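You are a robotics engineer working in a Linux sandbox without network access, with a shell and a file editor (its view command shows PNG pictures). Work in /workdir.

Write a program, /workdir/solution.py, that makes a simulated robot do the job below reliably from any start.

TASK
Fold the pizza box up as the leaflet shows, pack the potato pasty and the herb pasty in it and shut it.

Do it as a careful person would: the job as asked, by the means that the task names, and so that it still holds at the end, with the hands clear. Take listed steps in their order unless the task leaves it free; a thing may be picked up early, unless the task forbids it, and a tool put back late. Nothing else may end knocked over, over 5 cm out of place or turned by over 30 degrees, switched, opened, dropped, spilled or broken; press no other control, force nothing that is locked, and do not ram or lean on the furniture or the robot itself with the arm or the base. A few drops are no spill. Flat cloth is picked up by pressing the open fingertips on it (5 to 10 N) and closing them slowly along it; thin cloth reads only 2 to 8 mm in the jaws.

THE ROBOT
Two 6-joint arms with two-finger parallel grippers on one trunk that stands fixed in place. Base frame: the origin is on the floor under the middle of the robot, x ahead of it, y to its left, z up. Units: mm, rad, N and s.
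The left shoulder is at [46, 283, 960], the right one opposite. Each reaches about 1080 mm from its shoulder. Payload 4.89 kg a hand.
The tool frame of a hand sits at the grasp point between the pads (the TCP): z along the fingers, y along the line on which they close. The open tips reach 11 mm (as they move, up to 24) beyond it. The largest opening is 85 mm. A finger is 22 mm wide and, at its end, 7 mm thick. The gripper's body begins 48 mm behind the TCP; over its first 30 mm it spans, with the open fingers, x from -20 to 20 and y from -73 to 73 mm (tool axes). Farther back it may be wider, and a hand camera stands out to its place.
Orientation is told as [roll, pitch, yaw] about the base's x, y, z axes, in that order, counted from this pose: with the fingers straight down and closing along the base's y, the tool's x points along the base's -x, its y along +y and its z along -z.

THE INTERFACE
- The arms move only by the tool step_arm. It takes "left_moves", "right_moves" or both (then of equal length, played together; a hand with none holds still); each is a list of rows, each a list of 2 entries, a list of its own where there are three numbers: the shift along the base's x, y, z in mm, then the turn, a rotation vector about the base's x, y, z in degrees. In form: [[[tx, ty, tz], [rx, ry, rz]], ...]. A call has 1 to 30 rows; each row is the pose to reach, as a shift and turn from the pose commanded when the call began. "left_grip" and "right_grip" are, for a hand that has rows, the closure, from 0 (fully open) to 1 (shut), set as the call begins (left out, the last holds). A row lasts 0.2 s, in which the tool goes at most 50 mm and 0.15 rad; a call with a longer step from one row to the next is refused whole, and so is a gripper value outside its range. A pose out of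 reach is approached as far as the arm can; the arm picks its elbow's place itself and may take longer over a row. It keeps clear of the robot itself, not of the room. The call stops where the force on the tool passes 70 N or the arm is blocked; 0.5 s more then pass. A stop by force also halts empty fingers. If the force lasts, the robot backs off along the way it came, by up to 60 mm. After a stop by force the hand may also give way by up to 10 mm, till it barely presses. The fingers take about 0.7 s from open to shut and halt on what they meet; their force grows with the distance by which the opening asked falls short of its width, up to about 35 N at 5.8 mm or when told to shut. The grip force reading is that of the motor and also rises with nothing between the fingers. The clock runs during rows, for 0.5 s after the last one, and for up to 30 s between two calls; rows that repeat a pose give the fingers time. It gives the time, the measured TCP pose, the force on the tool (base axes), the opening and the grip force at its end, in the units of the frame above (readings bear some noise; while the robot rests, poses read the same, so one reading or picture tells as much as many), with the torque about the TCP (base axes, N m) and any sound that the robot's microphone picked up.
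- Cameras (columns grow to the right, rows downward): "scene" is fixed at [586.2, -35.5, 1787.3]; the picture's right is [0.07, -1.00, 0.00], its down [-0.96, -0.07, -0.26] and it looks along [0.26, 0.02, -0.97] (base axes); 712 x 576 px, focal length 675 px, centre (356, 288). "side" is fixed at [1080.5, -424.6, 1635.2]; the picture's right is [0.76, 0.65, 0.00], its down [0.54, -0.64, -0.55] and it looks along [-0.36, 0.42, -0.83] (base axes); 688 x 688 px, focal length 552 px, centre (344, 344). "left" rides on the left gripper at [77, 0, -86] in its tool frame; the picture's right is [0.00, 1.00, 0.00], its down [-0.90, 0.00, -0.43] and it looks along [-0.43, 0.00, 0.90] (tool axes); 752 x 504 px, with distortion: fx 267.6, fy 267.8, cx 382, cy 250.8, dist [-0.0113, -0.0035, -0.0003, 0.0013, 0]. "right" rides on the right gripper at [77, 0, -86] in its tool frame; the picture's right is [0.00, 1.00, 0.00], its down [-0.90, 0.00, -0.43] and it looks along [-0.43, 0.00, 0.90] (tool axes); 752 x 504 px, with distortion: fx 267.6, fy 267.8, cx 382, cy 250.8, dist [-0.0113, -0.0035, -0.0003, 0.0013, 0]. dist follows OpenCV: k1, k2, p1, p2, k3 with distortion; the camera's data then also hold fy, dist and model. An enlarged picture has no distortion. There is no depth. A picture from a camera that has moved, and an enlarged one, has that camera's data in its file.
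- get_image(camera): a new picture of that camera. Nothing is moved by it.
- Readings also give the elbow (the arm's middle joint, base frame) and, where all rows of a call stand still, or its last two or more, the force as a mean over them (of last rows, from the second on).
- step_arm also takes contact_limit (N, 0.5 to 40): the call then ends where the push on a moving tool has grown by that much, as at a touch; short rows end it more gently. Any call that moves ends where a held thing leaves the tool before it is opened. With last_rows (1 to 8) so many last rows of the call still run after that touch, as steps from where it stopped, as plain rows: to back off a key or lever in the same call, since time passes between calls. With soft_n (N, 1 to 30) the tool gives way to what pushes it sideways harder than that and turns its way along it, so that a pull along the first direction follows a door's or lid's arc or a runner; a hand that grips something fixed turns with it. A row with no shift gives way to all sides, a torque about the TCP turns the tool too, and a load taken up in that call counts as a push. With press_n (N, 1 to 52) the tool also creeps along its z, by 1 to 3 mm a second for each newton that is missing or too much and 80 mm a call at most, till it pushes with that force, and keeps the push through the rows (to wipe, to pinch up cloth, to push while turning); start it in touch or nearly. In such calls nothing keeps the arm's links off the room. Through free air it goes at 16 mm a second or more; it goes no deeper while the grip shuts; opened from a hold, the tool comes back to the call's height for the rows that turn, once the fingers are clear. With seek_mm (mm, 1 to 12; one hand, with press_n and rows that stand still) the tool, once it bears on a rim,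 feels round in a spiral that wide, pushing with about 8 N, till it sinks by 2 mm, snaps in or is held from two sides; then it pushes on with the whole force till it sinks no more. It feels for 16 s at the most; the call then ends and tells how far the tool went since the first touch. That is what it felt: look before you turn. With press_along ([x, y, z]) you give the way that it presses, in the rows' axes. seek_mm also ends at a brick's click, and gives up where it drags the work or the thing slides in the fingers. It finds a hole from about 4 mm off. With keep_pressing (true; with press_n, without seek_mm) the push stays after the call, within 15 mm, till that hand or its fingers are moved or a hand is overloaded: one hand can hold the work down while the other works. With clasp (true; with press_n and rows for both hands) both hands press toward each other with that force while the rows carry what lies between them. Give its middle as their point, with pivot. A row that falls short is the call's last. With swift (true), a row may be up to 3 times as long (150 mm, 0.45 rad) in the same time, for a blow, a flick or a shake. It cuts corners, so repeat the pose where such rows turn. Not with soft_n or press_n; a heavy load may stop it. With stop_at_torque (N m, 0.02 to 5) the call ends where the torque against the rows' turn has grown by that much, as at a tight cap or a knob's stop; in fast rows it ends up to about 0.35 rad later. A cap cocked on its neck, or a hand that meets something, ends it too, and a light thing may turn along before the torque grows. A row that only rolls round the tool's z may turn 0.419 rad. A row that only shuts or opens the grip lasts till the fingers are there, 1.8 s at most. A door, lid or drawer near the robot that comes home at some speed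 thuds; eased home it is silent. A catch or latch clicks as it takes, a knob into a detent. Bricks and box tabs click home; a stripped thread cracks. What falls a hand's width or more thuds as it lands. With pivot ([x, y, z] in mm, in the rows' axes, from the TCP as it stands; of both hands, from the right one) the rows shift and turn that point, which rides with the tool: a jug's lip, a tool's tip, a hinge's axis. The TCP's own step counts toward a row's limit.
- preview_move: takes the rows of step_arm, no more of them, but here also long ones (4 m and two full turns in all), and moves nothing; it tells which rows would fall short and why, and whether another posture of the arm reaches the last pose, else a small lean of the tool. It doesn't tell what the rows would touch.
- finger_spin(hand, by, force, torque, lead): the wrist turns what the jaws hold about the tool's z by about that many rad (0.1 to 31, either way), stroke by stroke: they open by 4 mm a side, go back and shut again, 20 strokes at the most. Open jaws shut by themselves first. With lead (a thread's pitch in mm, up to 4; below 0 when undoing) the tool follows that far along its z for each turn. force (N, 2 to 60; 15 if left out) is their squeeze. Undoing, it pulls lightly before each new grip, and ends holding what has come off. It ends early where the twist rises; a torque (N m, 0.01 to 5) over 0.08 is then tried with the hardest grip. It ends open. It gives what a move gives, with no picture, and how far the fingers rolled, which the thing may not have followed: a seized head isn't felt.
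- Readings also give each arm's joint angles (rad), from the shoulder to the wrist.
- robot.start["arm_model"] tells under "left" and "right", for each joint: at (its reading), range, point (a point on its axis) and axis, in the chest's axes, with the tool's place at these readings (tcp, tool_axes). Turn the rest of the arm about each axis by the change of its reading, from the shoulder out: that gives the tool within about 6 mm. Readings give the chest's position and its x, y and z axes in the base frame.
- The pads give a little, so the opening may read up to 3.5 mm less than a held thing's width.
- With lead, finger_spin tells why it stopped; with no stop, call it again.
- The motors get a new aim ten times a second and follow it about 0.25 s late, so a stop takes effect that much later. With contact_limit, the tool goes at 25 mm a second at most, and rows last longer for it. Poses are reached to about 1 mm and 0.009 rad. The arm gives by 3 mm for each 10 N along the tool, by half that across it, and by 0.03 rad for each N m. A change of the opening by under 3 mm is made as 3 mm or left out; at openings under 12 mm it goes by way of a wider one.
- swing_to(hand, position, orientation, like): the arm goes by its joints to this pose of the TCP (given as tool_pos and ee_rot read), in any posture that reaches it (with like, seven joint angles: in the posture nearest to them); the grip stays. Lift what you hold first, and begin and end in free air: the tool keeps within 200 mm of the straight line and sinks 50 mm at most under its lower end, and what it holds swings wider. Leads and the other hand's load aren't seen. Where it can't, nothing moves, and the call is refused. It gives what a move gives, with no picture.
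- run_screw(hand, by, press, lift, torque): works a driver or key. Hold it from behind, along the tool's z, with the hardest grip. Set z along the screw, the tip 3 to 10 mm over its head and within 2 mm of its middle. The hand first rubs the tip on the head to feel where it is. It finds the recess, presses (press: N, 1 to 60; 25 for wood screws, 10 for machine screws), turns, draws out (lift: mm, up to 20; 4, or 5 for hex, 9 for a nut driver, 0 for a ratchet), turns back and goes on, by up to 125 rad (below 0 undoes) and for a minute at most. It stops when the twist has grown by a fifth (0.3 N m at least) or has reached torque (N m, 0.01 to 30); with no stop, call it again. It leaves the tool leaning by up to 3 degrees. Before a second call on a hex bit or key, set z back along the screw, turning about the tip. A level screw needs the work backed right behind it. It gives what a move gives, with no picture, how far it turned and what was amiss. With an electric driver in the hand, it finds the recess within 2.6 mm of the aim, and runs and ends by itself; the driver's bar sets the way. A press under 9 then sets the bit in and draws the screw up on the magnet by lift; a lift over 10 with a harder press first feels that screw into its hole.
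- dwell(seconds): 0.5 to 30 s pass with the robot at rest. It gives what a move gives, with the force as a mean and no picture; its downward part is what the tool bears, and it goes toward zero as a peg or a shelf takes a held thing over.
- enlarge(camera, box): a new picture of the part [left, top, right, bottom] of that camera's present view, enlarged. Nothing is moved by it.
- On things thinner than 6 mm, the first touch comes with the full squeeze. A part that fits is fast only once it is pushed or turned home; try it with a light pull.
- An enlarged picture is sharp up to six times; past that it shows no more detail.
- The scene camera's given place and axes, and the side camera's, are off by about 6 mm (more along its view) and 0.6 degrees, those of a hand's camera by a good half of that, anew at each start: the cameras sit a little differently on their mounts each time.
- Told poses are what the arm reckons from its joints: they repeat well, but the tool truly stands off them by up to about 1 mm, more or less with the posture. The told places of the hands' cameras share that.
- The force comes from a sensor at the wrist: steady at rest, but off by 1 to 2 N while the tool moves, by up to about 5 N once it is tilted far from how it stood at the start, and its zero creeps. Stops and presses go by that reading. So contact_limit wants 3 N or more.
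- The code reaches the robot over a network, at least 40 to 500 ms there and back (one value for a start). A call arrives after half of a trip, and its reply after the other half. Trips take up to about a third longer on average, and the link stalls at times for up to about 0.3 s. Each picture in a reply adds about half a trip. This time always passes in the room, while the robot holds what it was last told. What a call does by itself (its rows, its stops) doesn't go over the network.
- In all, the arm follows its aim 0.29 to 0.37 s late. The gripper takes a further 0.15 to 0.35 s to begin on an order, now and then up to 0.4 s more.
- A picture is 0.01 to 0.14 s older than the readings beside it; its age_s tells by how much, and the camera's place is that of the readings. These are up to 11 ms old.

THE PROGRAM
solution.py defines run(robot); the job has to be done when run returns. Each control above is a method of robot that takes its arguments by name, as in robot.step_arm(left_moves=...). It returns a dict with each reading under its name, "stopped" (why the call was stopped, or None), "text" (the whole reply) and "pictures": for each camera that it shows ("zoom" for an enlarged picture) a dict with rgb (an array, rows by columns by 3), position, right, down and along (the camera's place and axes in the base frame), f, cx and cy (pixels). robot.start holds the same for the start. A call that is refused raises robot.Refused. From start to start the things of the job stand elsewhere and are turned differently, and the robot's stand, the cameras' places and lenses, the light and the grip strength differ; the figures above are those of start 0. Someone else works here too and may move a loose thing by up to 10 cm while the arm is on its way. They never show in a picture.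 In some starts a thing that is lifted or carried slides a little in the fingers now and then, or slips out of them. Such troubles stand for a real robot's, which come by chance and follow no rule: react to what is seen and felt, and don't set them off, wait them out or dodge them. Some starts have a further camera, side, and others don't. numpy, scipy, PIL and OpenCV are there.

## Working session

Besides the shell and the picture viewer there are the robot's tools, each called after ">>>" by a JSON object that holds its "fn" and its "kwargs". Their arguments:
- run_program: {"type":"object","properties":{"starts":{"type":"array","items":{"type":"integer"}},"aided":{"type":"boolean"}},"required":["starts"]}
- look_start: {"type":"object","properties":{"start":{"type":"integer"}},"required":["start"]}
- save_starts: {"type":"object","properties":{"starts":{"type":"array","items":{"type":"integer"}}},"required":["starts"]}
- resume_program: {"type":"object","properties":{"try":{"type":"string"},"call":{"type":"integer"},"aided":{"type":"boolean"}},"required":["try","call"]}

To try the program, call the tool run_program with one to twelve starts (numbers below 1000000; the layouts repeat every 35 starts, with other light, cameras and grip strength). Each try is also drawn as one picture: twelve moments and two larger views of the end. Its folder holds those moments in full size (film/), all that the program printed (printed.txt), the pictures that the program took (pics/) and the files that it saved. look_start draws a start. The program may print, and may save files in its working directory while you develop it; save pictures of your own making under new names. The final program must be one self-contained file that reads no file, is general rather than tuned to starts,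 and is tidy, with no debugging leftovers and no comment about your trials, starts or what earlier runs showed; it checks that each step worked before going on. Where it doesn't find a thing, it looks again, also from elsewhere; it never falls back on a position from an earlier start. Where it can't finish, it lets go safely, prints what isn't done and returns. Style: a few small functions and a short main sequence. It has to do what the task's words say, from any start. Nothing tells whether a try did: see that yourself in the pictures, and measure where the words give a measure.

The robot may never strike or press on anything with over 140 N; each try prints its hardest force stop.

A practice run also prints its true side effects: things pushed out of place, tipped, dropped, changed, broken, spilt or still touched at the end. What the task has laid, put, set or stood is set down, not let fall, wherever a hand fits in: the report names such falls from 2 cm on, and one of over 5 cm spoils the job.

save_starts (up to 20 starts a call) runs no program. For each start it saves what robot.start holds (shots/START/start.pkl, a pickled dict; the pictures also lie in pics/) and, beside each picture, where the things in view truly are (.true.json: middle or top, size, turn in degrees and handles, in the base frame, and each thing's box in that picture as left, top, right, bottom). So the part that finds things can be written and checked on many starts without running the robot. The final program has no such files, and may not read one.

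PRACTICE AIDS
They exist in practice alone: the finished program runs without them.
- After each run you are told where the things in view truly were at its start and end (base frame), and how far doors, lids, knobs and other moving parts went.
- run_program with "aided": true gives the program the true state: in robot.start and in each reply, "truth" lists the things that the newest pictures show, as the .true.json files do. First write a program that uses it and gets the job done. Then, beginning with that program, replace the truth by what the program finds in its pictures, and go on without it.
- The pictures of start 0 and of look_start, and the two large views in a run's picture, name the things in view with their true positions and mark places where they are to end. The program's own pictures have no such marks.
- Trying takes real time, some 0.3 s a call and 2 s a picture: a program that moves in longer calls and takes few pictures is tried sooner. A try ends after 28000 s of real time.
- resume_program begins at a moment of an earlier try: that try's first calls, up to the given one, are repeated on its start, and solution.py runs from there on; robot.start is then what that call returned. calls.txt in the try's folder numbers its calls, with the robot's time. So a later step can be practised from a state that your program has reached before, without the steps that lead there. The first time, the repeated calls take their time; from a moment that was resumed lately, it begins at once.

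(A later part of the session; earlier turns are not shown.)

>>> {"fn": "run_program", "kwargs": {"starts": [139,174,105,108,109,112,113,115,120,122,126,133]}}

```text
start 139: the program ran to its end; ended at 666 s after 315 calls; force stops 0; side effects: none; picture: runs/060_start139/film.png
truly, at the start (base frame, mm): pizza box middle [815.0, 282.0, 741.0], turned 176.0 degrees; potato pasty middle [1001.0, -252.0, 763.0], turned 42.0 degrees; pizza box inside top [815.0, 280.0, 743.0], turned 176.0 degrees; herb pasty middle [941.0, -172.0, 763.0], turned 33.0 degrees; pizza box right side middle [709.0, 289.0, 741.0], turned to 0.0 degrees (shut 90.0, open 0.0); pizza box right front ear middle [717.0, 401.0, 741.0], turned to -0.0 degrees (shut 90.0, open 0.0); pizza box right back ear middle [702.0, 178.0, 741.0], turned to 0.0 degrees (shut 90.0, open 0.0); pizza box front wall middle [823.0, 393.0, 741.0], turned to -0.0 degrees (shut 90.0, open 0.0); pizza box back wall middle [808.0, 171.0, 741.0], turned to -0.0 degrees (shut 90.0, open 0.0); pizza box wall top middle [825.0, 420.0, 741.0], turned to -0.0 degrees (shut 90.0, open 0.0); pizza box right lid wing middle [705.0, 68.0, 741.0], turned to 0.0 degrees (shut 90.0, open 0.0); pizza box inner wall middle [827.0, 448.0, 741.0], turned to 0.0 degrees (shut 90.0, open 0.0); pizza box lid middle [801.0, 65.0, 741.0], turned to 0.0 degrees (shut 90.0, open 0.0); pizza box left side middle [921.0, 274.0, 741.0], turned to 0.0 degrees (shut 90.0, open 0.0)
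truly, at the end (base frame, mm): pizza box middle [730.0, 89.0, 741.0], turned -4.0 degrees; potato pasty middle [725.0, 75.0, 754.0], turned -6.0 degrees; pizza box inside top [730.0, 91.0, 743.0], turned -4.0 degrees; herb pasty middle [733.0, 142.0, 754.0], turned -2.0 degrees; pizza box left back ear middle [682.0, 176.0, 766.0], turned to 90.4 degrees (shut 90.0, open 0.0); pizza box back wall middle [736.0, 175.0, 766.0], turned to 90.5 degrees (shut 90.0, open 0.0)
truly, parts that move: pizza box right side turns from 90 (shut) to 0 (open) degrees: 0 at the start, 0 to 135.5 on the way, 89.5 at the end; pizza box right front ear turns from 90 (shut) to 0 (open) degrees: -0 at the start, -2.3 to 157.3 on the way, 89.6 at the end; pizza box right back ear turns from 90 (shut) to 0 (open) degrees: 0 at the start, -2.2 to 158.5 on the way, 91.9 at the end; pizza box front wall turns from 90 (shut) to 0 (open) degrees: -0 at the start, -0 to 91 on the way, 89.4 at the end; pizza box back wall turns from 90 (shut) to 0 (open) degrees: -0 at the start, -0.1 to 90.5 on the way, 90.5 at the end; pizza box wall top turns from 90 (shut) to 0 (open) degrees: -0 at the start, -0 to 95 on the way, 93.2 at the end; pizza box right lid wing turns from 90 (shut) to 0 (open) degrees: 0 at the start, 0 to 98.5 on the way, 87.8 at the end; pizza box inner wall turns from 90 (shut) to 0 (open) degrees: 0 at the start, 0 to 110.5 on the way, 85.9 at the end
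The box is folded, packed and shut.

start 174: the program ran to its end; ended at 635 s after 309 calls; force stops 1, the hardest at 70 N; side effects: none; picture: runs/060_start174/film.png
truly, at the start (base frame, mm): pizza box middle [815.0, 282.0, 741.0], turned 176.0 degrees; potato pasty middle [1001.0, -252.0, 763.0], turned 42.0 degrees; pizza box inside top [815.0, 280.0, 743.0], turned 176.0 degrees; herb pasty middle [941.0, -172.0, 763.0], turned 33.0 degrees; pizza box right side middle [709.0, 289.0, 741.0], turned to 0.0 degrees (shut 90.0, open 0.0); pizza box right back ear middle [702.0, 178.0, 741.0], turned to 0.0 degrees (shut 90.0, open 0.0); pizza box right front ear middle [717.0, 401.0, 741.0], turned to -0.0 degrees (shut 90.0, open 0.0); pizza box back wall middle [808.0, 171.0, 741.0], turned to -0.0 degrees (shut 90.0, open 0.0); pizza box right lid wing middle [705.0, 68.0, 741.0], turned to 0.0 degrees (shut 90.0, open 0.0); pizza box front wall middle [823.0, 393.0, 741.0], turned to -0.0 degrees (shut 90.0, open 0.0); pizza box wall top middle [825.0, 420.0, 741.0], turned to -0.0 degrees (shut 90.0, open 0.0); pizza box lid flap middle [794.0, -36.0, 741.0], turned to 0.0 degrees (shut 90.0, open 0.0); pizza box inner wall middle [827.0, 448.0, 741.0], turned to 0.0 degrees (shut 90.0, open 0.0); pizza box lid middle [801.0, 65.0, 741.0], turned to 0.0 degrees (shut 90.0, open 0.0); cooling board middle [971.0, -212.0, 746.0], turned 37.0 degrees; pizza box left side middle [921.0, 274.0, 741.0], turned to 0.0 degrees (shut 90.0, open 0.0)
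truly, at the end (base frame, mm): pizza box middle [734.0, 88.0, 741.0], turned -6.0 degrees; potato pasty middle [729.0, 73.0, 754.0], turned -11.0 degrees; pizza box inside top [734.0, 90.0, 743.0], turned -6.0 degrees; herb pasty middle [739.0, 145.0, 754.0], turned -1.0 degrees; pizza box left back ear middle [689.0, 176.0, 766.0], turned to 91.4 degrees (shut 90.0, open 0.0); pizza box back wall middle [743.0, 174.0, 766.0], turned to 90.5 degrees (shut 90.0, open 0.0)
truly, parts that move: pizza box right side turns from 90 (shut) to 0 (open) degrees: 0 at the start, 0 to 135.9 on the way, 89.5 at the end; pizza box right back ear turns from 90 (shut) to 0 (open) degrees: 0 at the start, -2.9 to 159 on the way, 90 at the end; pizza box right front ear turns from 90 (shut) to 0 (open) degrees: -0 at the start, -2.9 to 160 on the way, 89.6 at the end; pizza box back wall turns from 90 (shut) to 0 (open) degrees: -0 at the start, -0.5 to 90.6 on the way, 90.5 at the end; pizza box right lid wing turns from 90 (shut) to 0 (open) degrees: 0 at the start, 0 to 98.1 on the way, 87.8 at the end; pizza box front wall turns from 90 (shut) to 0 (open) degrees: -0 at the start, -0 to 91 on the way, 89.4 at the end; pizza box wall top turns from 90 (shut) to 0 (open) degrees: -0 at the start, -0 to 95.1 on the way, 93.1 at the end; pizza box lid flap turns from 90 (shut) to 0 (open) degrees: 0 at the start, 0 to 168.5 on the way, 98.5 at the end
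The box is folded, packed and shut.

start 105: the program ran to its end; ended at 538 s after 275 calls; force stops 0; side effects: none; picture: runs/060_start105/film.png
truly, at the start (base frame, mm): pizza box middle [786.0, 38.0, 741.0], turned 4.0 degrees; potato pasty middle [869.0, -239.0, 763.0], turned -105.0 degrees; pizza box inside top [786.0, 40.0, 743.0], turned 4.0 degrees; herb pasty middle [963.0, -274.0, 763.0], turned -114.0 degrees; pizza box left back ear middle [672.0, 140.0, 741.0], turned to 0.0 degrees (shut 90.0, open 0.0); pizza box left lid wing middle [673.0, 251.0, 741.0], turned to 0.0 degrees (shut 90.0, open 0.0); pizza box left side middle [680.0, 30.0, 741.0], turned to 0.0 degrees (shut 90.0, open 0.0); pizza box back wall middle [778.0, 149.0, 741.0], turned to -0.0 degrees (shut 90.0, open 0.0); pizza box lid middle [769.0, 255.0, 741.0], turned to 0.0 degrees (shut 90.0, open 0.0); pizza box lid flap middle [762.0, 356.0, 741.0], turned to 0.0 degrees (shut 90.0, open 0.0); pizza box left front ear middle [689.0, -82.0, 741.0], turned to -0.0 degrees (shut 90.0, open 0.0); pizza box right lid wing middle [865.0, 265.0, 741.0], turned to 0.0 degrees (shut 90.0, open 0.0); pizza box right back ear middle [883.0, 157.0, 741.0], turned to 0.0 degrees (shut 90.0, open 0.0); pizza box front wall middle [795.0, -73.0, 741.0], turned to -0.0 degrees (shut 90.0, open 0.0); pizza box inner wall middle [799.0, -128.0, 741.0], turned to 0.0 degrees (shut 90.0, open 0.0); pizza box right side middle [892.0, 46.0, 741.0], turned to 0.0 degrees (shut 90.0, open 0.0)
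truly, at the end (base frame, mm): pizza box middle [684.0, 88.0, 741.0], turned -6.0 degrees; potato pasty middle [702.0, 144.0, 754.0], turned 170.0 degrees; pizza box inside top [684.0, 90.0, 743.0], turned -6.0 degrees; herb pasty middle [691.0, 74.0, 754.0], turned 172.0 degrees; pizza box left back ear middle [639.0, 175.0, 766.0], turned to 91.7 degrees (shut 90.0, open 0.0); pizza box back wall middle [693.0, 174.0, 766.0], turned to 90.4 degrees (shut 90.0, open 0.0); pizza box left lid wing middle [607.0, 97.0, 772.0], turned to 87.8 degrees (shut 90.0, open 0.0); pizza box left side middle [603.0, 96.0, 766.0], turned to 89.6 degrees (shut 90.0, open 0.0)
truly, parts that move: pizza box left back ear turns from 90 (shut) to 0 (open) degrees: 0 at the start, -2.8 to 158.9 on the way, 91.7 at the end; pizza box left lid wing turns from 90 (shut) to 0 (open) degrees: 0 at the start, 0 to 103 on the way, 87.8 at the end; pizza box left side turns from 90 (shut) to 0 (open) degrees: 0 at the start, 0 to 135.8 on the way, 89.6 at the end; pizza box back wall turns from 90 (shut) to 0 (open) degrees: -0 at the start, -0.4 to 90.6 on the way, 90.4 at the end; pizza box lid turns from 90 (shut) to 0 (open) degrees: 0 at the start, -1 to 89.4 on the way, 89.4 at the end; pizza box lid flap turns from 90 (shut) to 0 (open) degrees: 0 at the start, 0 to 166.5 on the way, 97.2 at the end; pizza box left front ear turns from 90 (shut) to 0 (open) degrees: -0 at the start, -2.8 to 158.9 on the way, 89.6 at the end; pizza box right lid wing turns from 90 (shut) to 0 (open) degrees: 0 at the start, 0 to 100 on the way, 88 at the end
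The box is folded, packed and shut.

start 108: the program ran to its end; ended at 563 s after 265 calls; force stops 0; side effects: none; picture: runs/060_start108/film.png
truly, at the start (base frame, mm): pizza box middle [753.0, 183.0, 741.0], turned -14.0 degrees; potato pasty middle [913.0, -200.0, 763.0], turned 110.0 degrees; pizza box inside top [753.0, 185.0, 743.0], turned -14.0 degrees; herb pasty middle [816.0, -227.0, 763.0], turned 101.0 degrees; pizza box left back ear middle [676.0, 315.0, 741.0], turned to 0.0 degrees (shut 90.0, open 0.0); pizza box left lid wing middle [711.0, 420.0, 741.0], turned to 0.0 degrees (shut 90.0, open 0.0); pizza box left side middle [649.0, 208.0, 741.0], turned to -0.0 degrees (shut 90.0, open 0.0); pizza box back wall middle [779.0, 291.0, 741.0], turned to -0.0 degrees (shut 90.0, open 0.0); pizza box lid middle [804.0, 394.0, 741.0], turned to 0.0 degrees (shut 90.0, open 0.0); pizza box left front ear middle [623.0, 99.0, 741.0], turned to -0.0 degrees (shut 90.0, open 0.0); pizza box right back ear middle [882.0, 266.0, 741.0], turned to 0.0 degrees (shut 90.0, open 0.0); pizza box lid flap middle [827.0, 493.0, 741.0], turned to 0.0 degrees (shut 90.0, open 0.0); pizza box right lid wing middle [898.0, 375.0, 741.0], turned to 0.0 degrees (shut 90.0, open 0.0); pizza box front wall middle [727.0, 75.0, 741.0], turned to -0.0 degrees (shut 90.0, open 0.0); pizza box right side middle [856.0, 158.0, 741.0], turned to 0.0 degrees (shut 90.0, open 0.0); pizza box wall top middle [720.0, 48.0, 741.0], turned to -0.0 degrees (shut 90.0, open 0.0)
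truly, at the end (base frame, mm): pizza box middle [732.0, 87.0, 741.0], turned -7.0 degrees; potato pasty middle [740.0, 71.0, 754.0], turned 172.0 degrees; pizza box inside top [732.0, 89.0, 743.0], turned -7.0 degrees; herb pasty middle [743.0, 144.0, 754.0], turned 173.0 degrees; pizza box left back ear middle [688.0, 176.0, 766.0], turned to 91.9 degrees (shut 90.0, open 0.0); pizza box back wall middle [742.0, 173.0, 766.0], turned to 90.5 degrees (shut 90.0, open 0.0)
truly, parts that move: pizza box left back ear turns from 90 (shut) to 0 (open) degrees: 0 at the start, -5.2 to 160.3 on the way, 91.9 at the end; pizza box left lid wing turns from 90 (shut) to 0 (open) degrees: 0 at the start, 0 to 103.5 on the way, 87.8 at the end; pizza box left side turns from 90 (shut) to 0 (open) degrees: -0 at the start, -0 to 137.1 on the way, 89.6 at the end; pizza box back wall turns from 90 (shut) to 0 (open) degrees: -0 at the start, -0.3 to 90.6 on the way, 90.5 at the end; pizza box lid turns from 90 (shut) to 0 (open) degrees: 0 at the start, -1 to 89.4 on the way, 89.4 at the end; pizza box left front ear turns from 90 (shut) to 0 (open) degrees: -0 at the start, -5.2 to 156.7 on the way, 89.6 at the end; pizza box right back ear turns from 90 (shut) to 0 (open) degrees: 0 at the start, -2.5 to 158.2 on the way, 90.9 at the end; pizza box lid flap turns from 90 (shut) to 0 (open) degrees: 0 at the start, 0 to 169 on the way, 98.8 at the end
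The box is folded, packed and shut.

start 109: the program ran to its end; ended at 610 s after 298 calls; force stops 0; side effects: none; picture: runs/060_start109/film.png
truly, at the start (base frame, mm): pizza box middle [796.0, 174.0, 741.0], turned 13.0 degrees; potato pasty middle [979.0, -122.0, 763.0], turned 129.0 degrees; pizza box inside top [796.0, 176.0, 743.0], turned 13.0 degrees; herb pasty middle [896.0, -178.0, 763.0], turned 120.0 degrees; pizza box left lid wing middle [653.0, 367.0, 741.0], turned to 0.0 degrees (shut 90.0, open 0.0); pizza box left back ear middle [668.0, 258.0, 741.0], turned to 0.0 degrees (shut 90.0, open 0.0); pizza box lid middle [747.0, 386.0, 741.0], turned to 0.0 degrees (shut 90.0, open 0.0); pizza box back wall middle [771.0, 282.0, 741.0], turned to -0.0 degrees (shut 90.0, open 0.0); pizza box lid flap middle [724.0, 484.0, 741.0], turned to 0.0 degrees (shut 90.0, open 0.0); pizza box left side middle [693.0, 150.0, 741.0], turned to 0.0 degrees (shut 90.0, open 0.0); pizza box right lid wing middle [840.0, 411.0, 741.0], turned to 0.0 degrees (shut 90.0, open 0.0); pizza box right back ear middle [874.0, 306.0, 741.0], turned to 0.0 degrees (shut 90.0, open 0.0); cooling board middle [937.0, -150.0, 746.0], turned 124.0 degrees; pizza box left front ear middle [719.0, 40.0, 741.0], turned to -0.0 degrees (shut 90.0, open 0.0); pizza box inner wall middle [834.0, 12.0, 741.0], turned to 0.0 degrees (shut 90.0, open 0.0); pizza box right side middle [900.0, 198.0, 741.0], turned to 0.0 degrees (shut 90.0, open 0.0)
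truly, at the end (base frame, mm): pizza box middle [684.0, 90.0, 741.0], turned -3.0 degrees; potato pasty middle [689.0, 75.0, 754.0], turned 176.0 degrees; pizza box inside top [684.0, 92.0, 743.0], turned -3.0 degrees; herb pasty middle [690.0, 145.0, 754.0], turned 176.0 degrees; pizza box left back ear middle [635.0, 177.0, 766.0], turned to 90.1 degrees (shut 90.0, open 0.0); pizza box back wall middle [689.0, 177.0, 766.0], turned to 90.5 degrees (shut 90.0, open 0.0); pizza box left lid wing middle [606.0, 96.0, 771.0], turned to 87.8 degrees (shut 90.0, open 0.0); pizza box left side middle [602.0, 95.0, 766.0], turned to 89.6 degrees (shut 90.0, open 0.0); pizza box right back ear middle [743.0, 170.0, 766.0], turned to 90.9 degrees (shut 90.0, open 0.0)
truly, parts that move: pizza box left lid wing turns from 90 (shut) to 0 (open) degrees: 0 at the start, 0 to 101.3 on the way, 87.8 at the end; pizza box left back ear turns from 90 (shut) to 0 (open) degrees: 0 at the start, -2.4 to 161.1 on the way, 90.1 at the end; pizza box lid turns from 90 (shut) to 0 (open) degrees: 0 at the start, -1 to 89.8 on the way, 89.8 at the end; pizza box back wall turns from 90 (shut) to 0 (open) degrees: -0 at the start, -0.2 to 90.5 on the way, 90.5 at the end; pizza box lid flap turns from 90 (shut) to 0 (open) degrees: 0 at the start, 0 to 169.4 on the way, 99.1 at the end; pizza box left side turns from 90 (shut) to 0 (open) degrees: 0 at the start, 0 to 135.6 on the way, 89.6 at the end; pizza box right lid wing turns from 90 (shut) to 0 (open) degrees: 0 at the start, 0 to 101.5 on the way, 87.8 at the end; pizza box right back ear turns from 90 (shut) to 0 (open) degrees: 0 at the start, -5.3 to 157.4 on the way, 90.9 at the end
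The box is folded, packed and shut.

start 112: the program ran to its end; ended at 596 s after 292 calls; force stops 0; side effects: none; picture: runs/060_start112/film.png
truly, at the start (base frame, mm): pizza box middle [785.0, 49.0, 741.0], turned -20.0 degrees; potato pasty middle [1017.0, -207.0, 763.0], turned 114.0 degrees; pizza box inside top [785.0, 51.0, 743.0], turned -20.0 degrees; herb pasty middle [923.0, -240.0, 763.0], turned 105.0 degrees; pizza box left back ear middle [724.0, 190.0, 741.0], turned to 0.0 degrees (shut 90.0, open 0.0); pizza box left lid wing middle [772.0, 289.0, 741.0], turned to 0.0 degrees (shut 90.0, open 0.0); pizza box left side middle [685.0, 86.0, 741.0], turned to 0.0 degrees (shut 90.0, open 0.0); pizza box lid middle [861.0, 253.0, 741.0], turned to 0.0 degrees (shut 90.0, open 0.0); pizza box back wall middle [824.0, 154.0, 741.0], turned to -0.0 degrees (shut 90.0, open 0.0); pizza box lid flap middle [896.0, 348.0, 741.0], turned to 0.0 degrees (shut 90.0, open 0.0); pizza box inner wall middle [726.0, -107.0, 741.0], turned to 0.0 degrees (shut 90.0, open 0.0); pizza box left front ear middle [646.0, -19.0, 741.0], turned to -0.0 degrees (shut 90.0, open 0.0); pizza box right lid wing middle [952.0, 222.0, 741.0], turned to 0.0 degrees (shut 90.0, open 0.0); pizza box wall top middle [736.0, -81.0, 741.0], turned to -0.0 degrees (shut 90.0, open 0.0); pizza box right back ear middle [923.0, 116.0, 741.0], turned to 0.0 degrees (shut 90.0, open 0.0)
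truly, at the end (base frame, mm): pizza box middle [679.0, 85.0, 741.0], turned -7.0 degrees; potato pasty middle [685.0, 71.0, 754.0], turned 175.0 degrees; pizza box inside top [679.0, 87.0, 743.0], turned -7.0 degrees; herb pasty middle [689.0, 139.0, 754.0], turned 173.0 degrees; pizza box left back ear middle [635.0, 174.0, 766.0], turned to 90.2 degrees (shut 90.0, open 0.0); pizza box back wall middle [689.0, 171.0, 766.0], turned to 90.5 degrees (shut 90.0, open 0.0); pizza box left lid wing middle [602.0, 96.0, 771.0], turned to 87.8 degrees (shut 90.0, open 0.0); pizza box left side middle [598.0, 95.0, 766.0], turned to 89.6 degrees (shut 90.0, open 0.0)
truly, parts that move: pizza box left back ear turns from 90 (shut) to 0 (open) degrees: 0 at the start, -3.7 to 157.4 on the way, 90.2 at the end; pizza box left lid wing turns from 90 (shut) to 0 (open) degrees: 0 at the start, 0 to 102.9 on the way, 87.8 at the end; pizza box left side turns from 90 (shut) to 0 (open) degrees: 0 at the start, 0 to 136.3 on the way, 89.6 at the end; pizza box lid turns from 90 (shut) to 0 (open) degrees: 0 at the start, -1 to 89.8 on the way, 89.8 at the end; pizza box back wall turns from 90 (shut) to 0 (open) degrees: -0 at the start, -0.1 to 90.5 on the way, 90.5 at the end; pizza box lid flap turns from 90 (shut) to 0 (open) degrees: 0 at the start, 0 to 168 on the way, 98.3 at the end; pizza box inner wall turns from 90 (shut) to 0 (open) degrees: 0 at the start, 0 to 112.6 on the way, 86 at the end; pizza box left front ear turns from 90 (shut) to 0 (open) degrees: -0 at the start, -3.7 to 158.7 on the way, 89.6 at the end
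The box is folded, packed and shut.

start 113: the program ran to its end; ended at 544 s after 279 calls; force stops 0; side effects: none; picture: runs/060_start113/film.png
truly, at the start (base frame, mm): pizza box middle [769.0, -17.0, 741.0], turned -29.0 degrees; potato pasty middle [994.0, -292.0, 763.0], turned 71.0 degrees; pizza box inside top [770.0, -15.0, 743.0], turned -29.0 degrees; herb pasty middle [902.0, -251.0, 763.0], turned 62.0 degrees; pizza box left side middle [676.0, 35.0, 741.0], turned to 0.0 degrees (shut 90.0, open 0.0); pizza box left back ear middle [731.0, 132.0, 741.0], turned to 0.0 degrees (shut 90.0, open 0.0); pizza box left front ear middle [622.0, -63.0, 741.0], turned to -0.0 degrees (shut 90.0, open 0.0); pizza box back wall middle [823.0, 81.0, 741.0], turned to -0.0 degrees (shut 90.0, open 0.0); pizza box left lid wing middle [793.0, 223.0, 741.0], turned to 0.0 degrees (shut 90.0, open 0.0); pizza box front wall middle [715.0, -114.0, 741.0], turned to -0.0 degrees (shut 90.0, open 0.0); pizza box wall top middle [701.0, -138.0, 741.0], turned to -0.0 degrees (shut 90.0, open 0.0); pizza box lid middle [875.0, 173.0, 741.0], turned to 0.0 degrees (shut 90.0, open 0.0); pizza box inner wall middle [688.0, -162.0, 741.0], turned to 0.0 degrees (shut 90.0, open 0.0); pizza box right side middle [862.0, -68.0, 741.0], turned to 0.0 degrees (shut 90.0, open 0.0); pizza box right back ear middle [916.0, 28.0, 741.0], turned to 0.0 degrees (shut 90.0, open 0.0); pizza box right front ear middle [807.0, -166.0, 741.0], turned to -0.0 degrees (shut 90.0, open 0.0)
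truly, at the end (base frame, mm): pizza box middle [727.0, 85.0, 741.0], turned -6.0 degrees; potato pasty middle [724.0, 71.0, 754.0], turned -11.0 degrees; pizza box inside top [727.0, 87.0, 743.0], turned -6.0 degrees; herb pasty middle [734.0, 142.0, 754.0], turned -5.0 degrees; pizza box left back ear middle [682.0, 173.0, 766.0], turned to 91.3 degrees (shut 90.0, open 0.0); pizza box back wall middle [736.0, 171.0, 766.0], turned to 90.5 degrees (shut 90.0, open 0.0)
truly, parts that move: pizza box left side turns from 90 (shut) to 0 (open) degrees: 0 at the start, 0 to 136.2 on the way, 89.5 at the end; pizza box left back ear turns from 90 (shut) to 0 (open) degrees: 0 at the start, -3.6 to 159.7 on the way, 91.3 at the end; pizza box left front ear turns from 90 (shut) to 0 (open) degrees: -0 at the start, -3.6 to 158.3 on the way, 89.6 at the end; pizza box back wall turns from 90 (shut) to 0 (open) degrees: -0 at the start, -0.4 to 90.6 on the way, 90.5 at the end; pizza box left lid wing turns from 90 (shut) to 0 (open) degrees: 0 at the start, 0 to 97.7 on the way, 87.8 at the end; pizza box front wall turns from 90 (shut) to 0 (open) degrees: -0 at the start, -0 to 90.8 on the way, 89.4 at the end; pizza box wall top turns from 90 (shut) to 0 (open) degrees: -0 at the start, -0 to 95.1 on the way, 93.2 at the end; pizza box lid turns from 90 (shut) to 0 (open) degrees: 0 at the start, -1 to 89.9 on the way, 89.9 at the end
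The box is folded, packed and shut.

start 115: the program ran to its end; ended at 584 s after 302 calls; force stops 0; side effects: none; picture: runs/060_start115/film.png
truly, at the start (base frame, mm): pizza box middle [793.0, 204.0, 741.0], turned 4.0 degrees; potato pasty middle [997.0, -175.0, 763.0], turned -118.0 degrees; pizza box inside top [793.0, 206.0, 743.0], turned 4.0 degrees; herb pasty middle [1081.0, -229.0, 763.0], turned -127.0 degrees; pizza box left back ear middle [680.0, 308.0, 741.0], turned to 0.0 degrees (shut 90.0, open 0.0); pizza box left side middle [687.0, 197.0, 741.0], turned to 0.0 degrees (shut 90.0, open 0.0); pizza box left lid wing middle [682.0, 418.0, 741.0], turned to 0.0 degrees (shut 90.0, open 0.0); pizza box left front ear middle [695.0, 85.0, 741.0], turned to -0.0 degrees (shut 90.0, open 0.0); pizza box back wall middle [786.0, 315.0, 741.0], turned to -0.0 degrees (shut 90.0, open 0.0); pizza box lid middle [778.0, 421.0, 741.0], turned to 0.0 degrees (shut 90.0, open 0.0); pizza box front wall middle [801.0, 93.0, 741.0], turned to -0.0 degrees (shut 90.0, open 0.0); pizza box wall top middle [803.0, 65.0, 741.0], turned to -0.0 degrees (shut 90.0, open 0.0); pizza box inner wall middle [805.0, 38.0, 741.0], turned to 0.0 degrees (shut 90.0, open 0.0); pizza box right back ear middle [891.0, 322.0, 741.0], turned to 0.0 degrees (shut 90.0, open 0.0); pizza box right side middle [899.0, 212.0, 741.0], turned to 0.0 degrees (shut 90.0, open 0.0); pizza box lid flap middle [772.0, 522.0, 741.0], turned to 0.0 degrees (shut 90.0, open 0.0)
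truly, at the end (base frame, mm): pizza box middle [731.0, 86.0, 741.0], turned -5.0 degrees; potato pasty middle [745.0, 140.0, 754.0], turned 176.0 degrees; pizza box inside top [731.0, 87.0, 743.0], turned -5.0 degrees; herb pasty middle [735.0, 70.0, 754.0], turned 172.0 degrees; pizza box left back ear middle [685.0, 174.0, 766.0], turned to 90.1 degrees (shut 90.0, open 0.0); pizza box back wall middle [739.0, 172.0, 766.0], turned to 90.5 degrees (shut 90.0, open 0.0)
truly, parts that move: pizza box left back ear turns from 90 (shut) to 0 (open) degrees: 0 at the start, -5.8 to 159.1 on the way, 90.1 at the end; pizza box left side turns from 90 (shut) to 0 (open) degrees: 0 at the start, 0 to 137.3 on the way, 89.5 at the end; pizza box left lid wing turns from 90 (shut) to 0 (open) degrees: 0 at the start, 0 to 99.6 on the way, 87.8 at the end; pizza box left front ear turns from 90 (shut) to 0 (open) degrees: -0 at the start, -5.8 to 158.1 on the way, 89.6 at the end; pizza box back wall turns from 90 (shut) to 0 (open) degrees: -0 at the start, -0.2 to 90.5 on the way, 90.5 at the end; pizza box lid turns from 90 (shut) to 0 (open) degrees: 0 at the start, -1 to 89.7 on the way, 89.7 at the end; pizza box front wall turns from 90 (shut) to 0 (open) degrees: -0 at the start, -0 to 90.7 on the way, 89.4 at the end; pizza box wall top turns from 90 (shut) to 0 (open) degrees: -0 at the start, -0 to 95.1 on the way, 93.2 at the end
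The box is folded, packed and shut.

start 120: the program ran to its end; ended at 636 s after 311 calls; force stops 0; side effects: none; picture: runs/060_start120/film.png
truly, at the start (base frame, mm): pizza box middle [828.0, 238.0, 741.0], turned 50.0 degrees; potato pasty middle [817.0, -87.0, 763.0], turned -62.0 degrees; pizza box inside top [827.0, 239.0, 743.0], turned 50.0 degrees; herb pasty middle [909.0, -48.0, 763.0], turned -71.0 degrees; pizza box left lid wing middle [597.0, 304.0, 741.0], turned to 0.0 degrees (shut 90.0, open 0.0); pizza box left back ear middle [676.0, 227.0, 741.0], turned to 0.0 degrees (shut 90.0, open 0.0); pizza box lid middle [661.0, 376.0, 741.0], turned to -0.0 degrees (shut 90.0, open 0.0); pizza box back wall middle [743.0, 309.0, 741.0], turned to -0.0 degrees (shut 90.0, open 0.0); pizza box lid flap middle [583.0, 441.0, 741.0], turned to -0.0 degrees (shut 90.0, open 0.0); pizza box right lid wing middle [720.0, 452.0, 741.0], turned to 0.0 degrees (shut 90.0, open 0.0); pizza box left side middle [761.0, 156.0, 741.0], turned to 0.0 degrees (shut 90.0, open 0.0); cooling board middle [863.0, -68.0, 746.0], turned -67.0 degrees; pizza box right back ear middle [811.0, 390.0, 741.0], turned to 0.0 degrees (shut 90.0, open 0.0); pizza box right side middle [896.0, 320.0, 741.0], turned to -0.0 degrees (shut 90.0, open 0.0)
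truly, at the end (base frame, mm): pizza box middle [735.0, 88.0, 741.0], turned -4.0 degrees; potato pasty middle [741.0, 144.0, 754.0], turned 1.0 degrees; pizza box inside top [735.0, 89.0, 743.0], turned -4.0 degrees; herb pasty middle [737.0, 76.0, 754.0], turned -5.0 degrees; pizza box left back ear middle [687.0, 173.0, 766.0], turned to 93.6 degrees (shut 90.0, open 0.0); pizza box back wall middle [741.0, 174.0, 766.0], turned to 90.5 degrees (shut 90.0, open 0.0)
truly, parts that move: pizza box left lid wing turns from 90 (shut) to 0 (open) degrees: 0 at the start, 0 to 98.4 on the way, 87.8 at the end; pizza box left back ear turns from 90 (shut) to 0 (open) degrees: 0 at the start, -3.2 to 160.9 on the way, 93.6 at the end; pizza box lid turns from 90 (shut) to 0 (open) degrees: -0 at the start, -1 to 89.3 on the way, 89.3 at the end; pizza box back wall turns from 90 (shut) to 0 (open) degrees: -0 at the start, -0.3 to 90.6 on the way, 90.5 at the end; pizza box lid flap turns from 90 (shut) to 0 (open) degrees: -0 at the start, -0 to 168.4 on the way, 98.7 at the end; pizza box right lid wing turns from 90 (shut) to 0 (open) degrees: 0 at the start, 0 to 101.2 on the way, 87.9 at the end; pizza box left side turns from 90 (shut) to 0 (open) degrees: 0 at the start, 0 to 136.1 on the way, 89.5 at the end; pizza box right back ear turns from 90 (shut) to 0 (open) degrees: 0 at the start, -4.6 to 157.5 on the way, 90.4 at the end
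The box is folded, packed and shut.

start 122: the program ran to its end; ended at 592 s after 280 calls; force stops 0; side effects: none; picture: runs/060_start122/film.png
truly, at the start (base frame, mm): pizza box middle [803.0, 240.0, 741.0], turned 9.0 degrees; potato pasty middle [735.0, -180.0, 763.0], turned -33.0 degrees; pizza box inside top [802.0, 242.0, 743.0], turned 9.0 degrees; herb pasty middle [796.0, -101.0, 763.0], turned -42.0 degrees; pizza box left back ear middle [681.0, 334.0, 741.0], turned to 0.0 degrees (shut 90.0, open 0.0); pizza box left side middle [698.0, 224.0, 741.0], turned to 0.0 degrees (shut 90.0, open 0.0); pizza box left lid wing middle [675.0, 444.0, 741.0], turned to 0.0 degrees (shut 90.0, open 0.0); pizza box left front ear middle [715.0, 113.0, 741.0], turned to -0.0 degrees (shut 90.0, open 0.0); pizza box back wall middle [786.0, 350.0, 741.0], turned to -0.0 degrees (shut 90.0, open 0.0); cooling board middle [765.0, -140.0, 746.0], turned -38.0 degrees; pizza box lid middle [770.0, 455.0, 741.0], turned to 0.0 degrees (shut 90.0, open 0.0); pizza box front wall middle [819.0, 130.0, 741.0], turned to -0.0 degrees (shut 90.0, open 0.0); pizza box wall top middle [823.0, 102.0, 741.0], turned to -0.0 degrees (shut 90.0, open 0.0); pizza box inner wall middle [828.0, 75.0, 741.0], turned to 0.0 degrees (shut 90.0, open 0.0); pizza box right back ear middle [891.0, 365.0, 741.0], turned to 0.0 degrees (shut 90.0, open 0.0); pizza box right side middle [908.0, 256.0, 741.0], turned to 0.0 degrees (shut 90.0, open 0.0)
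truly, at the end (base frame, mm): pizza box middle [684.0, 92.0, 741.0], turned -1.0 degrees; potato pasty middle [689.0, 147.0, 754.0], turned 3.0 degrees; pizza box inside top [684.0, 94.0, 743.0], turned -1.0 degrees; herb pasty middle [686.0, 79.0, 754.0], turned -2.0 degrees; pizza box left back ear middle [632.0, 176.0, 766.0], turned to 91.6 degrees (shut 90.0, open 0.0); pizza box back wall middle [687.0, 178.0, 766.0], turned to 90.5 degrees (shut 90.0, open 0.0); cooling board middle [765.0, -140.0, 746.0], turned -38.0 degrees; pizza box left lid wing middle [607.0, 95.0, 771.0], turned to 87.8 degrees (shut 90.0, open 0.0); pizza box right back ear middle [740.0, 173.0, 766.0], turned to 91.5 degrees (shut 90.0, open 0.0); pizza box left side middle [603.0, 94.0, 766.0], turned to 89.5 degrees (shut 90.0, open 0.0)
truly, parts that move: pizza box left back ear turns from 90 (shut) to 0 (open) degrees: 0 at the start, -3.6 to 160.7 on the way, 91.6 at the end; pizza box left side turns from 90 (shut) to 0 (open) degrees: 0 at the start, 0 to 136.2 on the way, 89.5 at the end; pizza box left lid wing turns from 90 (shut) to 0 (open) degrees: 0 at the start, 0 to 96.1 on the way, 87.8 at the end; pizza box left front ear turns from 90 (shut) to 0 (open) degrees: -0 at the start, -3.6 to 157.6 on the way, 89.6 at the end; pizza box back wall turns from 90 (shut) to 0 (open) degrees: -0 at the start, -0.7 to 90.6 on the way, 90.5 at the end; pizza box lid turns from 90 (shut) to 0 (open) degrees: 0 at the start, -1 to 89.5 on the way, 89.5 at the end; pizza box front wall turns from 90 (shut) to 0 (open) degrees: -0 at the start, -0 to 90.6 on the way, 89.4 at the end; pizza box wall top turns from 90 (shut) to 0 (open) degrees: -0 at the start, -0 to 95.1 on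 the way, 93.3 at the end
The box is folded, packed and shut.

start 126: the program ran to its end; ended at 758 s after 426 calls; force stops 0; side effects: pasty broken; picture: runs/060_start126/film.png
truly, at the start (base frame, mm): pizza box middle [807.0, 214.0, 741.0], turned -6.0 degrees; potato pasty middle [855.0, -229.0, 763.0], turned -8.0 degrees; pizza box inside top [807.0, 215.0, 743.0], turned -6.0 degrees; herb pasty middle [878.0, -132.0, 763.0], turned -17.0 degrees; pizza box left side middle [701.0, 224.0, 741.0], turned to 0.0 degrees (shut 90.0, open 0.0); cooling board middle [866.0, -181.0, 746.0], turned -13.0 degrees; pizza box left back ear middle [712.0, 334.0, 741.0], turned to 0.0 degrees (shut 90.0, open 0.0); pizza box left front ear middle [690.0, 112.0, 741.0], turned to -0.0 degrees (shut 90.0, open 0.0); pizza box back wall middle [818.0, 324.0, 741.0], turned to -0.0 degrees (shut 90.0, open 0.0); pizza box left lid wing middle [733.0, 442.0, 741.0], turned to 0.0 degrees (shut 90.0, open 0.0); pizza box front wall middle [796.0, 103.0, 741.0], turned to -0.0 degrees (shut 90.0, open 0.0); pizza box wall top middle [793.0, 75.0, 741.0], turned to -0.0 degrees (shut 90.0, open 0.0); pizza box inner wall middle [791.0, 48.0, 741.0], turned to 0.0 degrees (shut 90.0, open 0.0); pizza box lid middle [828.0, 430.0, 741.0], turned to 0.0 degrees (shut 90.0, open 0.0); pizza box right side middle [913.0, 203.0, 741.0], turned to 0.0 degrees (shut 90.0, open 0.0); pizza box right back ear middle [923.0, 313.0, 741.0], turned to 0.0 degrees (shut 90.0, open 0.0)
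truly, at the end (base frame, mm): pizza box middle [625.0, 100.0, 741.0], turned 0.0 degrees; potato pasty middle [628.0, 153.0, 754.0], turned 4.0 degrees; pizza box inside top [625.0, 102.0, 743.0], turned 0.0 degrees; herb pasty middle [882.0, -128.0, 763.0], turned -17.0 degrees; pizza box lid flap middle [625.0, 355.0, 867.0], turned to 98.7 degrees (shut 90.0, open 0.0); pizza box left lid wing middle [537.0, 293.0, 825.0], turned to 54.9 degrees (shut 90.0, open 0.0); pizza box lid middle [625.0, 298.0, 810.0], turned to -0.6 degrees (shut 90.0, open 0.0); pizza box right lid wing middle [712.0, 293.0, 825.0], turned to 57.9 degrees (shut 90.0, open 0.0); pizza box left back ear middle [571.0, 181.0, 766.0], turned to 94.8 degrees (shut 90.0, open 0.0); pizza box back wall middle [625.0, 208.0, 755.0], turned to 31.9 degrees (shut 90.0, open 0.0); pizza box right back ear middle [679.0, 183.0, 765.0], turned to 91.4 degrees (shut 90.0, open 0.0); pizza box left side middle [543.0, 100.0, 766.0], turned to 89.6 degrees (shut 90.0, open 0.0); pizza box wall top middle [625.0, 17.0, 790.0], turned to 93.4 degrees (shut 90.0, open 0.0)
truly, parts that move: pizza box left side turns from 90 (shut) to 0 (open) degrees: 0 at the start, 0 to 136.1 on the way, 89.6 at the end; pizza box left back ear turns from 90 (shut) to 0 (open) degrees: 0 at the start, -3.3 to 160.6 on the way, 94.8 at the end; pizza box left front ear turns from 90 (shut) to 0 (open) degrees: -0 at the start, -3.3 to 158.9 on the way, 89.6 at the end; pizza box back wall turns from 90 (shut) to 0 (open) degrees: -0 at the start, -0.5 to 90.6 on the way, 31.9 at the end; pizza box left lid wing turns from 90 (shut) to 0 (open) degrees: 0 at the start, 0 to 96.2 on the way, 54.9 at the end; pizza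 box front wall turns from 90 (shut) to 0 (open) degrees: -0 at the start, -0 to 91.5 on the way, 89.4 at the end; pizza box wall top turns from 90 (shut) to 0 (open) degrees: -0 at the start, -0 to 95.1 on the way, 93.4 at the end; pizza box inner wall turns from 90 (shut) to 0 (open) degrees: 0 at the start, 0 to 105.5 on the way, 85.7 at the end
Stopped, as a pasty could not be packed. Not done: pack, shut lid, push onto table, park

start 133: the program ran to its end; ended at 596 s after 304 calls; force stops 0; side effects: none; picture: runs/060_start133/film.png
truly, at the start (base frame, mm): pizza box middle [754.0, 134.0, 741.0], turned -15.0 degrees; potato pasty middle [982.0, -114.0, 763.0], turned 96.0 degrees; pizza box inside top [754.0, 136.0, 743.0], turned -15.0 degrees; herb pasty middle [882.0, -116.0, 763.0], turned 87.0 degrees; pizza box left lid wing middle [716.0, 372.0, 741.0], turned to 0.0 degrees (shut 90.0, open 0.0); pizza box left back ear middle [679.0, 268.0, 741.0], turned to 0.0 degrees (shut 90.0, open 0.0); pizza box lid middle [808.0, 345.0, 741.0], turned to 0.0 degrees (shut 90.0, open 0.0); pizza box back wall middle [782.0, 242.0, 741.0], turned to -0.0 degrees (shut 90.0, open 0.0); pizza box left side middle [651.0, 161.0, 741.0], turned to -0.0 degrees (shut 90.0, open 0.0); pizza box lid flap middle [834.0, 443.0, 741.0], turned to 0.0 degrees (shut 90.0, open 0.0); pizza box right lid wing middle [902.0, 324.0, 741.0], turned to 0.0 degrees (shut 90.0, open 0.0); pizza box right back ear middle [884.0, 215.0, 741.0], turned to 0.0 degrees (shut 90.0, open 0.0); pizza box right side middle [857.0, 108.0, 741.0], turned to 0.0 degrees (shut 90.0, open 0.0); pizza box left front ear middle [623.0, 52.0, 741.0], turned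 to -0.0 degrees (shut 90.0, open 0.0); pizza box inner wall middle [712.0, -27.0, 741.0], turned to 0.0 degrees (shut 90.0, open 0.0); pizza box front wall middle [726.0, 27.0, 741.0], turned to -0.0 degrees (shut 90.0, open 0.0)
truly, at the end (base frame, mm): pizza box middle [731.0, 86.0, 741.0], turned -7.0 degrees; potato pasty middle [739.0, 68.0, 754.0], turned 171.0 degrees; pizza box inside top [731.0, 87.0, 743.0], turned -7.0 degrees; herb pasty middle [741.0, 140.0, 754.0], turned -5.0 degrees; pizza box left back ear middle [687.0, 175.0, 766.0], turned to 90.2 degrees (shut 90.0, open 0.0); pizza box back wall middle [741.0, 171.0, 766.0], turned to 90.5 degrees (shut 90.0, open 0.0)
truly, parts that move: pizza box left lid wing turns from 90 (shut) to 0 (open) degrees: 0 at the start, 0 to 102 on the way, 88 at the end; pizza box left back ear turns from 90 (shut) to 0 (open) degrees: 0 at the start, -3.8 to 159.1 on the way, 90.2 at the end; pizza box lid turns from 90 (shut) to 0 (open) degrees: 0 at the start, -1 to 90 on the way, 90 at the end; pizza box back wall turns from 90 (shut) to 0 (open) degrees: -0 at the start, -0.1 to 90.5 on the way, 90.5 at the end; pizza box left side turns from 90 (shut) to 0 (open) degrees: -0 at the start, -0 to 136.4 on the way, 91 at the end; pizza box lid flap turns from 90 (shut) to 0 (open) degrees: 0 at the start, 0 to 169.2 on the way, 99 at the end; pizza box right lid wing turns from 90 (shut) to 0 (open) degrees: 0 at the start, 0 to 99.6 on the way, 87.8 at the end; pizza box right back ear turns from 90 (shut) to 0 (open) degrees: 0 at the start, -2.9 to 158.6 on the way, 91.3 at the end
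The box is folded, packed and shut.
```

```bash
cd /workdir; ls runs/060_start126/pics | grep png | tr '\n' ' '; echo; sed -n '195,430p' runs/060_start126/calls.txt | awk '{printf "%s:%s:%s ", $1,$2,substr($4,1,5)}'
```

```text
000_left.png 000_right.png 000_scene.png 000_side.png 002_scene.png 004_left.png 007_left.png 009_left.png 018_left.png 027_left.png 179_left.png 228_scene.png 231_right.png 234_right.png 235_right.png 246_right.png 252_right.png 258_scene.png 261_right.png 264_right.png 265_right.png 290_right.png 293_right.png 294_right.png 316_right.png 319_right.png 320_right.png 342_right.png 345_right.png 346_right.png 368_right.png 371_right.png 372_right.png 394_right.png 397_right.png 398_right.png 420_right.png 423_right.png 424_right.png 446_right.png 449_right.png 450_right.png 
195:442.1:step_ 196:442.2:get_i 197:443.0:get_i 198:444.3:step_ 199:447.6:step_ 200:448.6:step_ 201:450.4:step_ 202:451.8:step_ 203:453.0:step_ 204:454.9:step_ 205:456.6:step_ 206:460.8:step_ 207:461.0:get_i 208:463.5:step_ 209:465.5:step_ 210:466.9:step_ 211:468.1:step_ 212:470.0:step_ 213:470.2:get_i 214:472.4:step_ 215:473.4:step_ 216:476.2:step_ 217:477.7:step_ 218:479.9:step_ 219:480.1:get_i 220:480.9:previ 221:483.1:step_ 222:483.3:get_i 223:484.1:previ 224:485.1:step_ 225:485.2:get_i 226:486.0:get_i 227:487.3:step_ 228:490.5:step_ 229:491.5:step_ 230:493.5:step_ 231:494.9:step_ 232:496.8:step_ 233:498.6:step_ 234:500.4:step_ 235:502.4:step_ 236:504.1:dwell 237:505.3:step_ 238:507.1:step_ 239:509.0:step_ 240:510.9:step_ 241:512.6:dwell 242:513.8:step_ 243:515.8:step_ 244:517.5:dwell 245:518.6:step_ 246:520.3:step_ 247:521.5:step_ 248:521.6:previ 249:522.6:step_ 250:522.8:get_i 251:523.6:previ 252:524.6:step_ 253:524.8:get_i 254:525.6:get_i 255:526.9:step_ 256:530.0:step_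 257:531.0:step_ 258:532.8:step_ 259:535.0:step_ 260:536.9:step_ 261:538.3:step_ 262:540.1:step_ 263:541.5:step_ 264:543.5:step_ 265:545.0:step_ 266:546.8:step_ 267:548.4:step_ 268:550.2:step_ 269:551.7:step_ 270:552.9:step_ 271:554.5:step_ 272:555.7:step_ 273:555.9:previ 274:556.9:step_ 275:557.1:get_i 276:557.8:previ 277:558.8:step_ 278:559.0:get_i 279:559.8:get_i 280:561.1:step_ 281:564.2:step_ 282:565.3:step_ 283:567.1:step_ 284:568.5:step_ 285:569.7:step_ 286:571.2:step_ 287:573.0:step_ 288:574.4:step_ 289:575.6:step_ 290:577.0:step_ 291:578.2:step_ 292:579.6:step_ 293:580.8:step_ 294:582.4:step_ 295:584.3:step_ 296:585.9:step_ 297:587.3:step_ 298:587.4:previ 299:588.4:step_ 300:588.6:get_i 301:589.4:previ 302:590.4:step_ 303:590.5:get_i 304:591.2:get_i 305:592.5:step_ 306:595.7:step_ 307:596.8:step_ 308:598.9:step_ 309:600.3:step_ 310:602.1:step_ 311:603.5:step_ 312:604.7:step_ 313:606.5:step_ 314:608.4:step_ 315:609.8:step_ 316:611.0:step_ 317:612.4:step_ 318:614.3:step_ 319:615.7:step_ 320:617.0:step_ 321:618.8:step_ 322:620.0:step_ 323:620.2:previ 324:621.2:step_ 325:621.4:get_i 326:622.1:previ 327:623.2:step_ 328:623.3:get_i 329:624.1:get_i 330:625.4:step_ 331:628.5:step_ 332:629.5:step_ 333:631.5:step_ 334:633.0:step_ 335:634.8:step_ 336:636.2:step_ 337:638.1:step_ 338:639.5:step_ 339:640.7:step_ 340:642.5:step_ 341:644.3:step_ 342:645.8:step_ 343:647.6:step_ 344:649.0:step_ 345:650.2:step_ 346:652.0:step_ 347:653.2:step_ 348:653.4:previ 349:654.4:step_ 350:654.5:get_i 351:655.3:previ 352:656.3:step_ 353:656.4:get_i 354:657.2:get_i 355:658.5:step_ 356:661.6:step_ 357:662.6:step_ 358:664.6:step_ 359:666.0:step_ 360:667.2:step_ 361:669.0:step_ 362:670.9:step_ 363:672.3:step_ 364:673.5:step_ 365:674.9:step_ 366:676.1:step_ 367:678.2:step_ 368:680.0:step_ 369:681.4:step_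 370:682.6:step_ 371:684.2:step_ 372:685.5:step_ 373:685.6:previ 374:686.6:step_ 375:686.8:get_i 376:687.6:previ 377:688.6:step_ 378:688.8:get_i 379:689.6:get_i 380:691.0:step_ 381:694.0:step_ 382:695.0:step_ 383:696.8:step_ 384:698.2:step_ 385:700.1:step_ 386:701.5:step_ 387:703.3:step_ 388:705.1:step_ 389:706.3:step_ 390:707.9:step_ 391:709.7:step_ 392:711.1:step_ 393:712.3:step_ 394:713.7:step_ 395:714.9:step_ 396:716.5:step_ 397:717.7:step_ 398:717.9:previ 399:719.0:step_ 400:719.1:get_i 401:719.9:previ 402:720.9:step_ 403:721.0:get_i 404:721.8:get_i 405:724.0:step_ 406:727.2:step_ 407:728.2:step_ 408:730.0:step_ 409:732.1:step_ 410:733.9:step_ 411:735.3:step_ 412:736.5:step_ 413:737.9:step_ 414:739.1:step_ 415:740.7:step_ 416:742.0:step_ 417:743.4:step_ 418:744.6:step_ 419:746.0:step_ 420:747.2:step_ 421:749.0:step_ 422:750.2:step_ 423:751.8:step_ 424:753.2:step_ 425:754.6:step_ 426:757.9:step_ 
```

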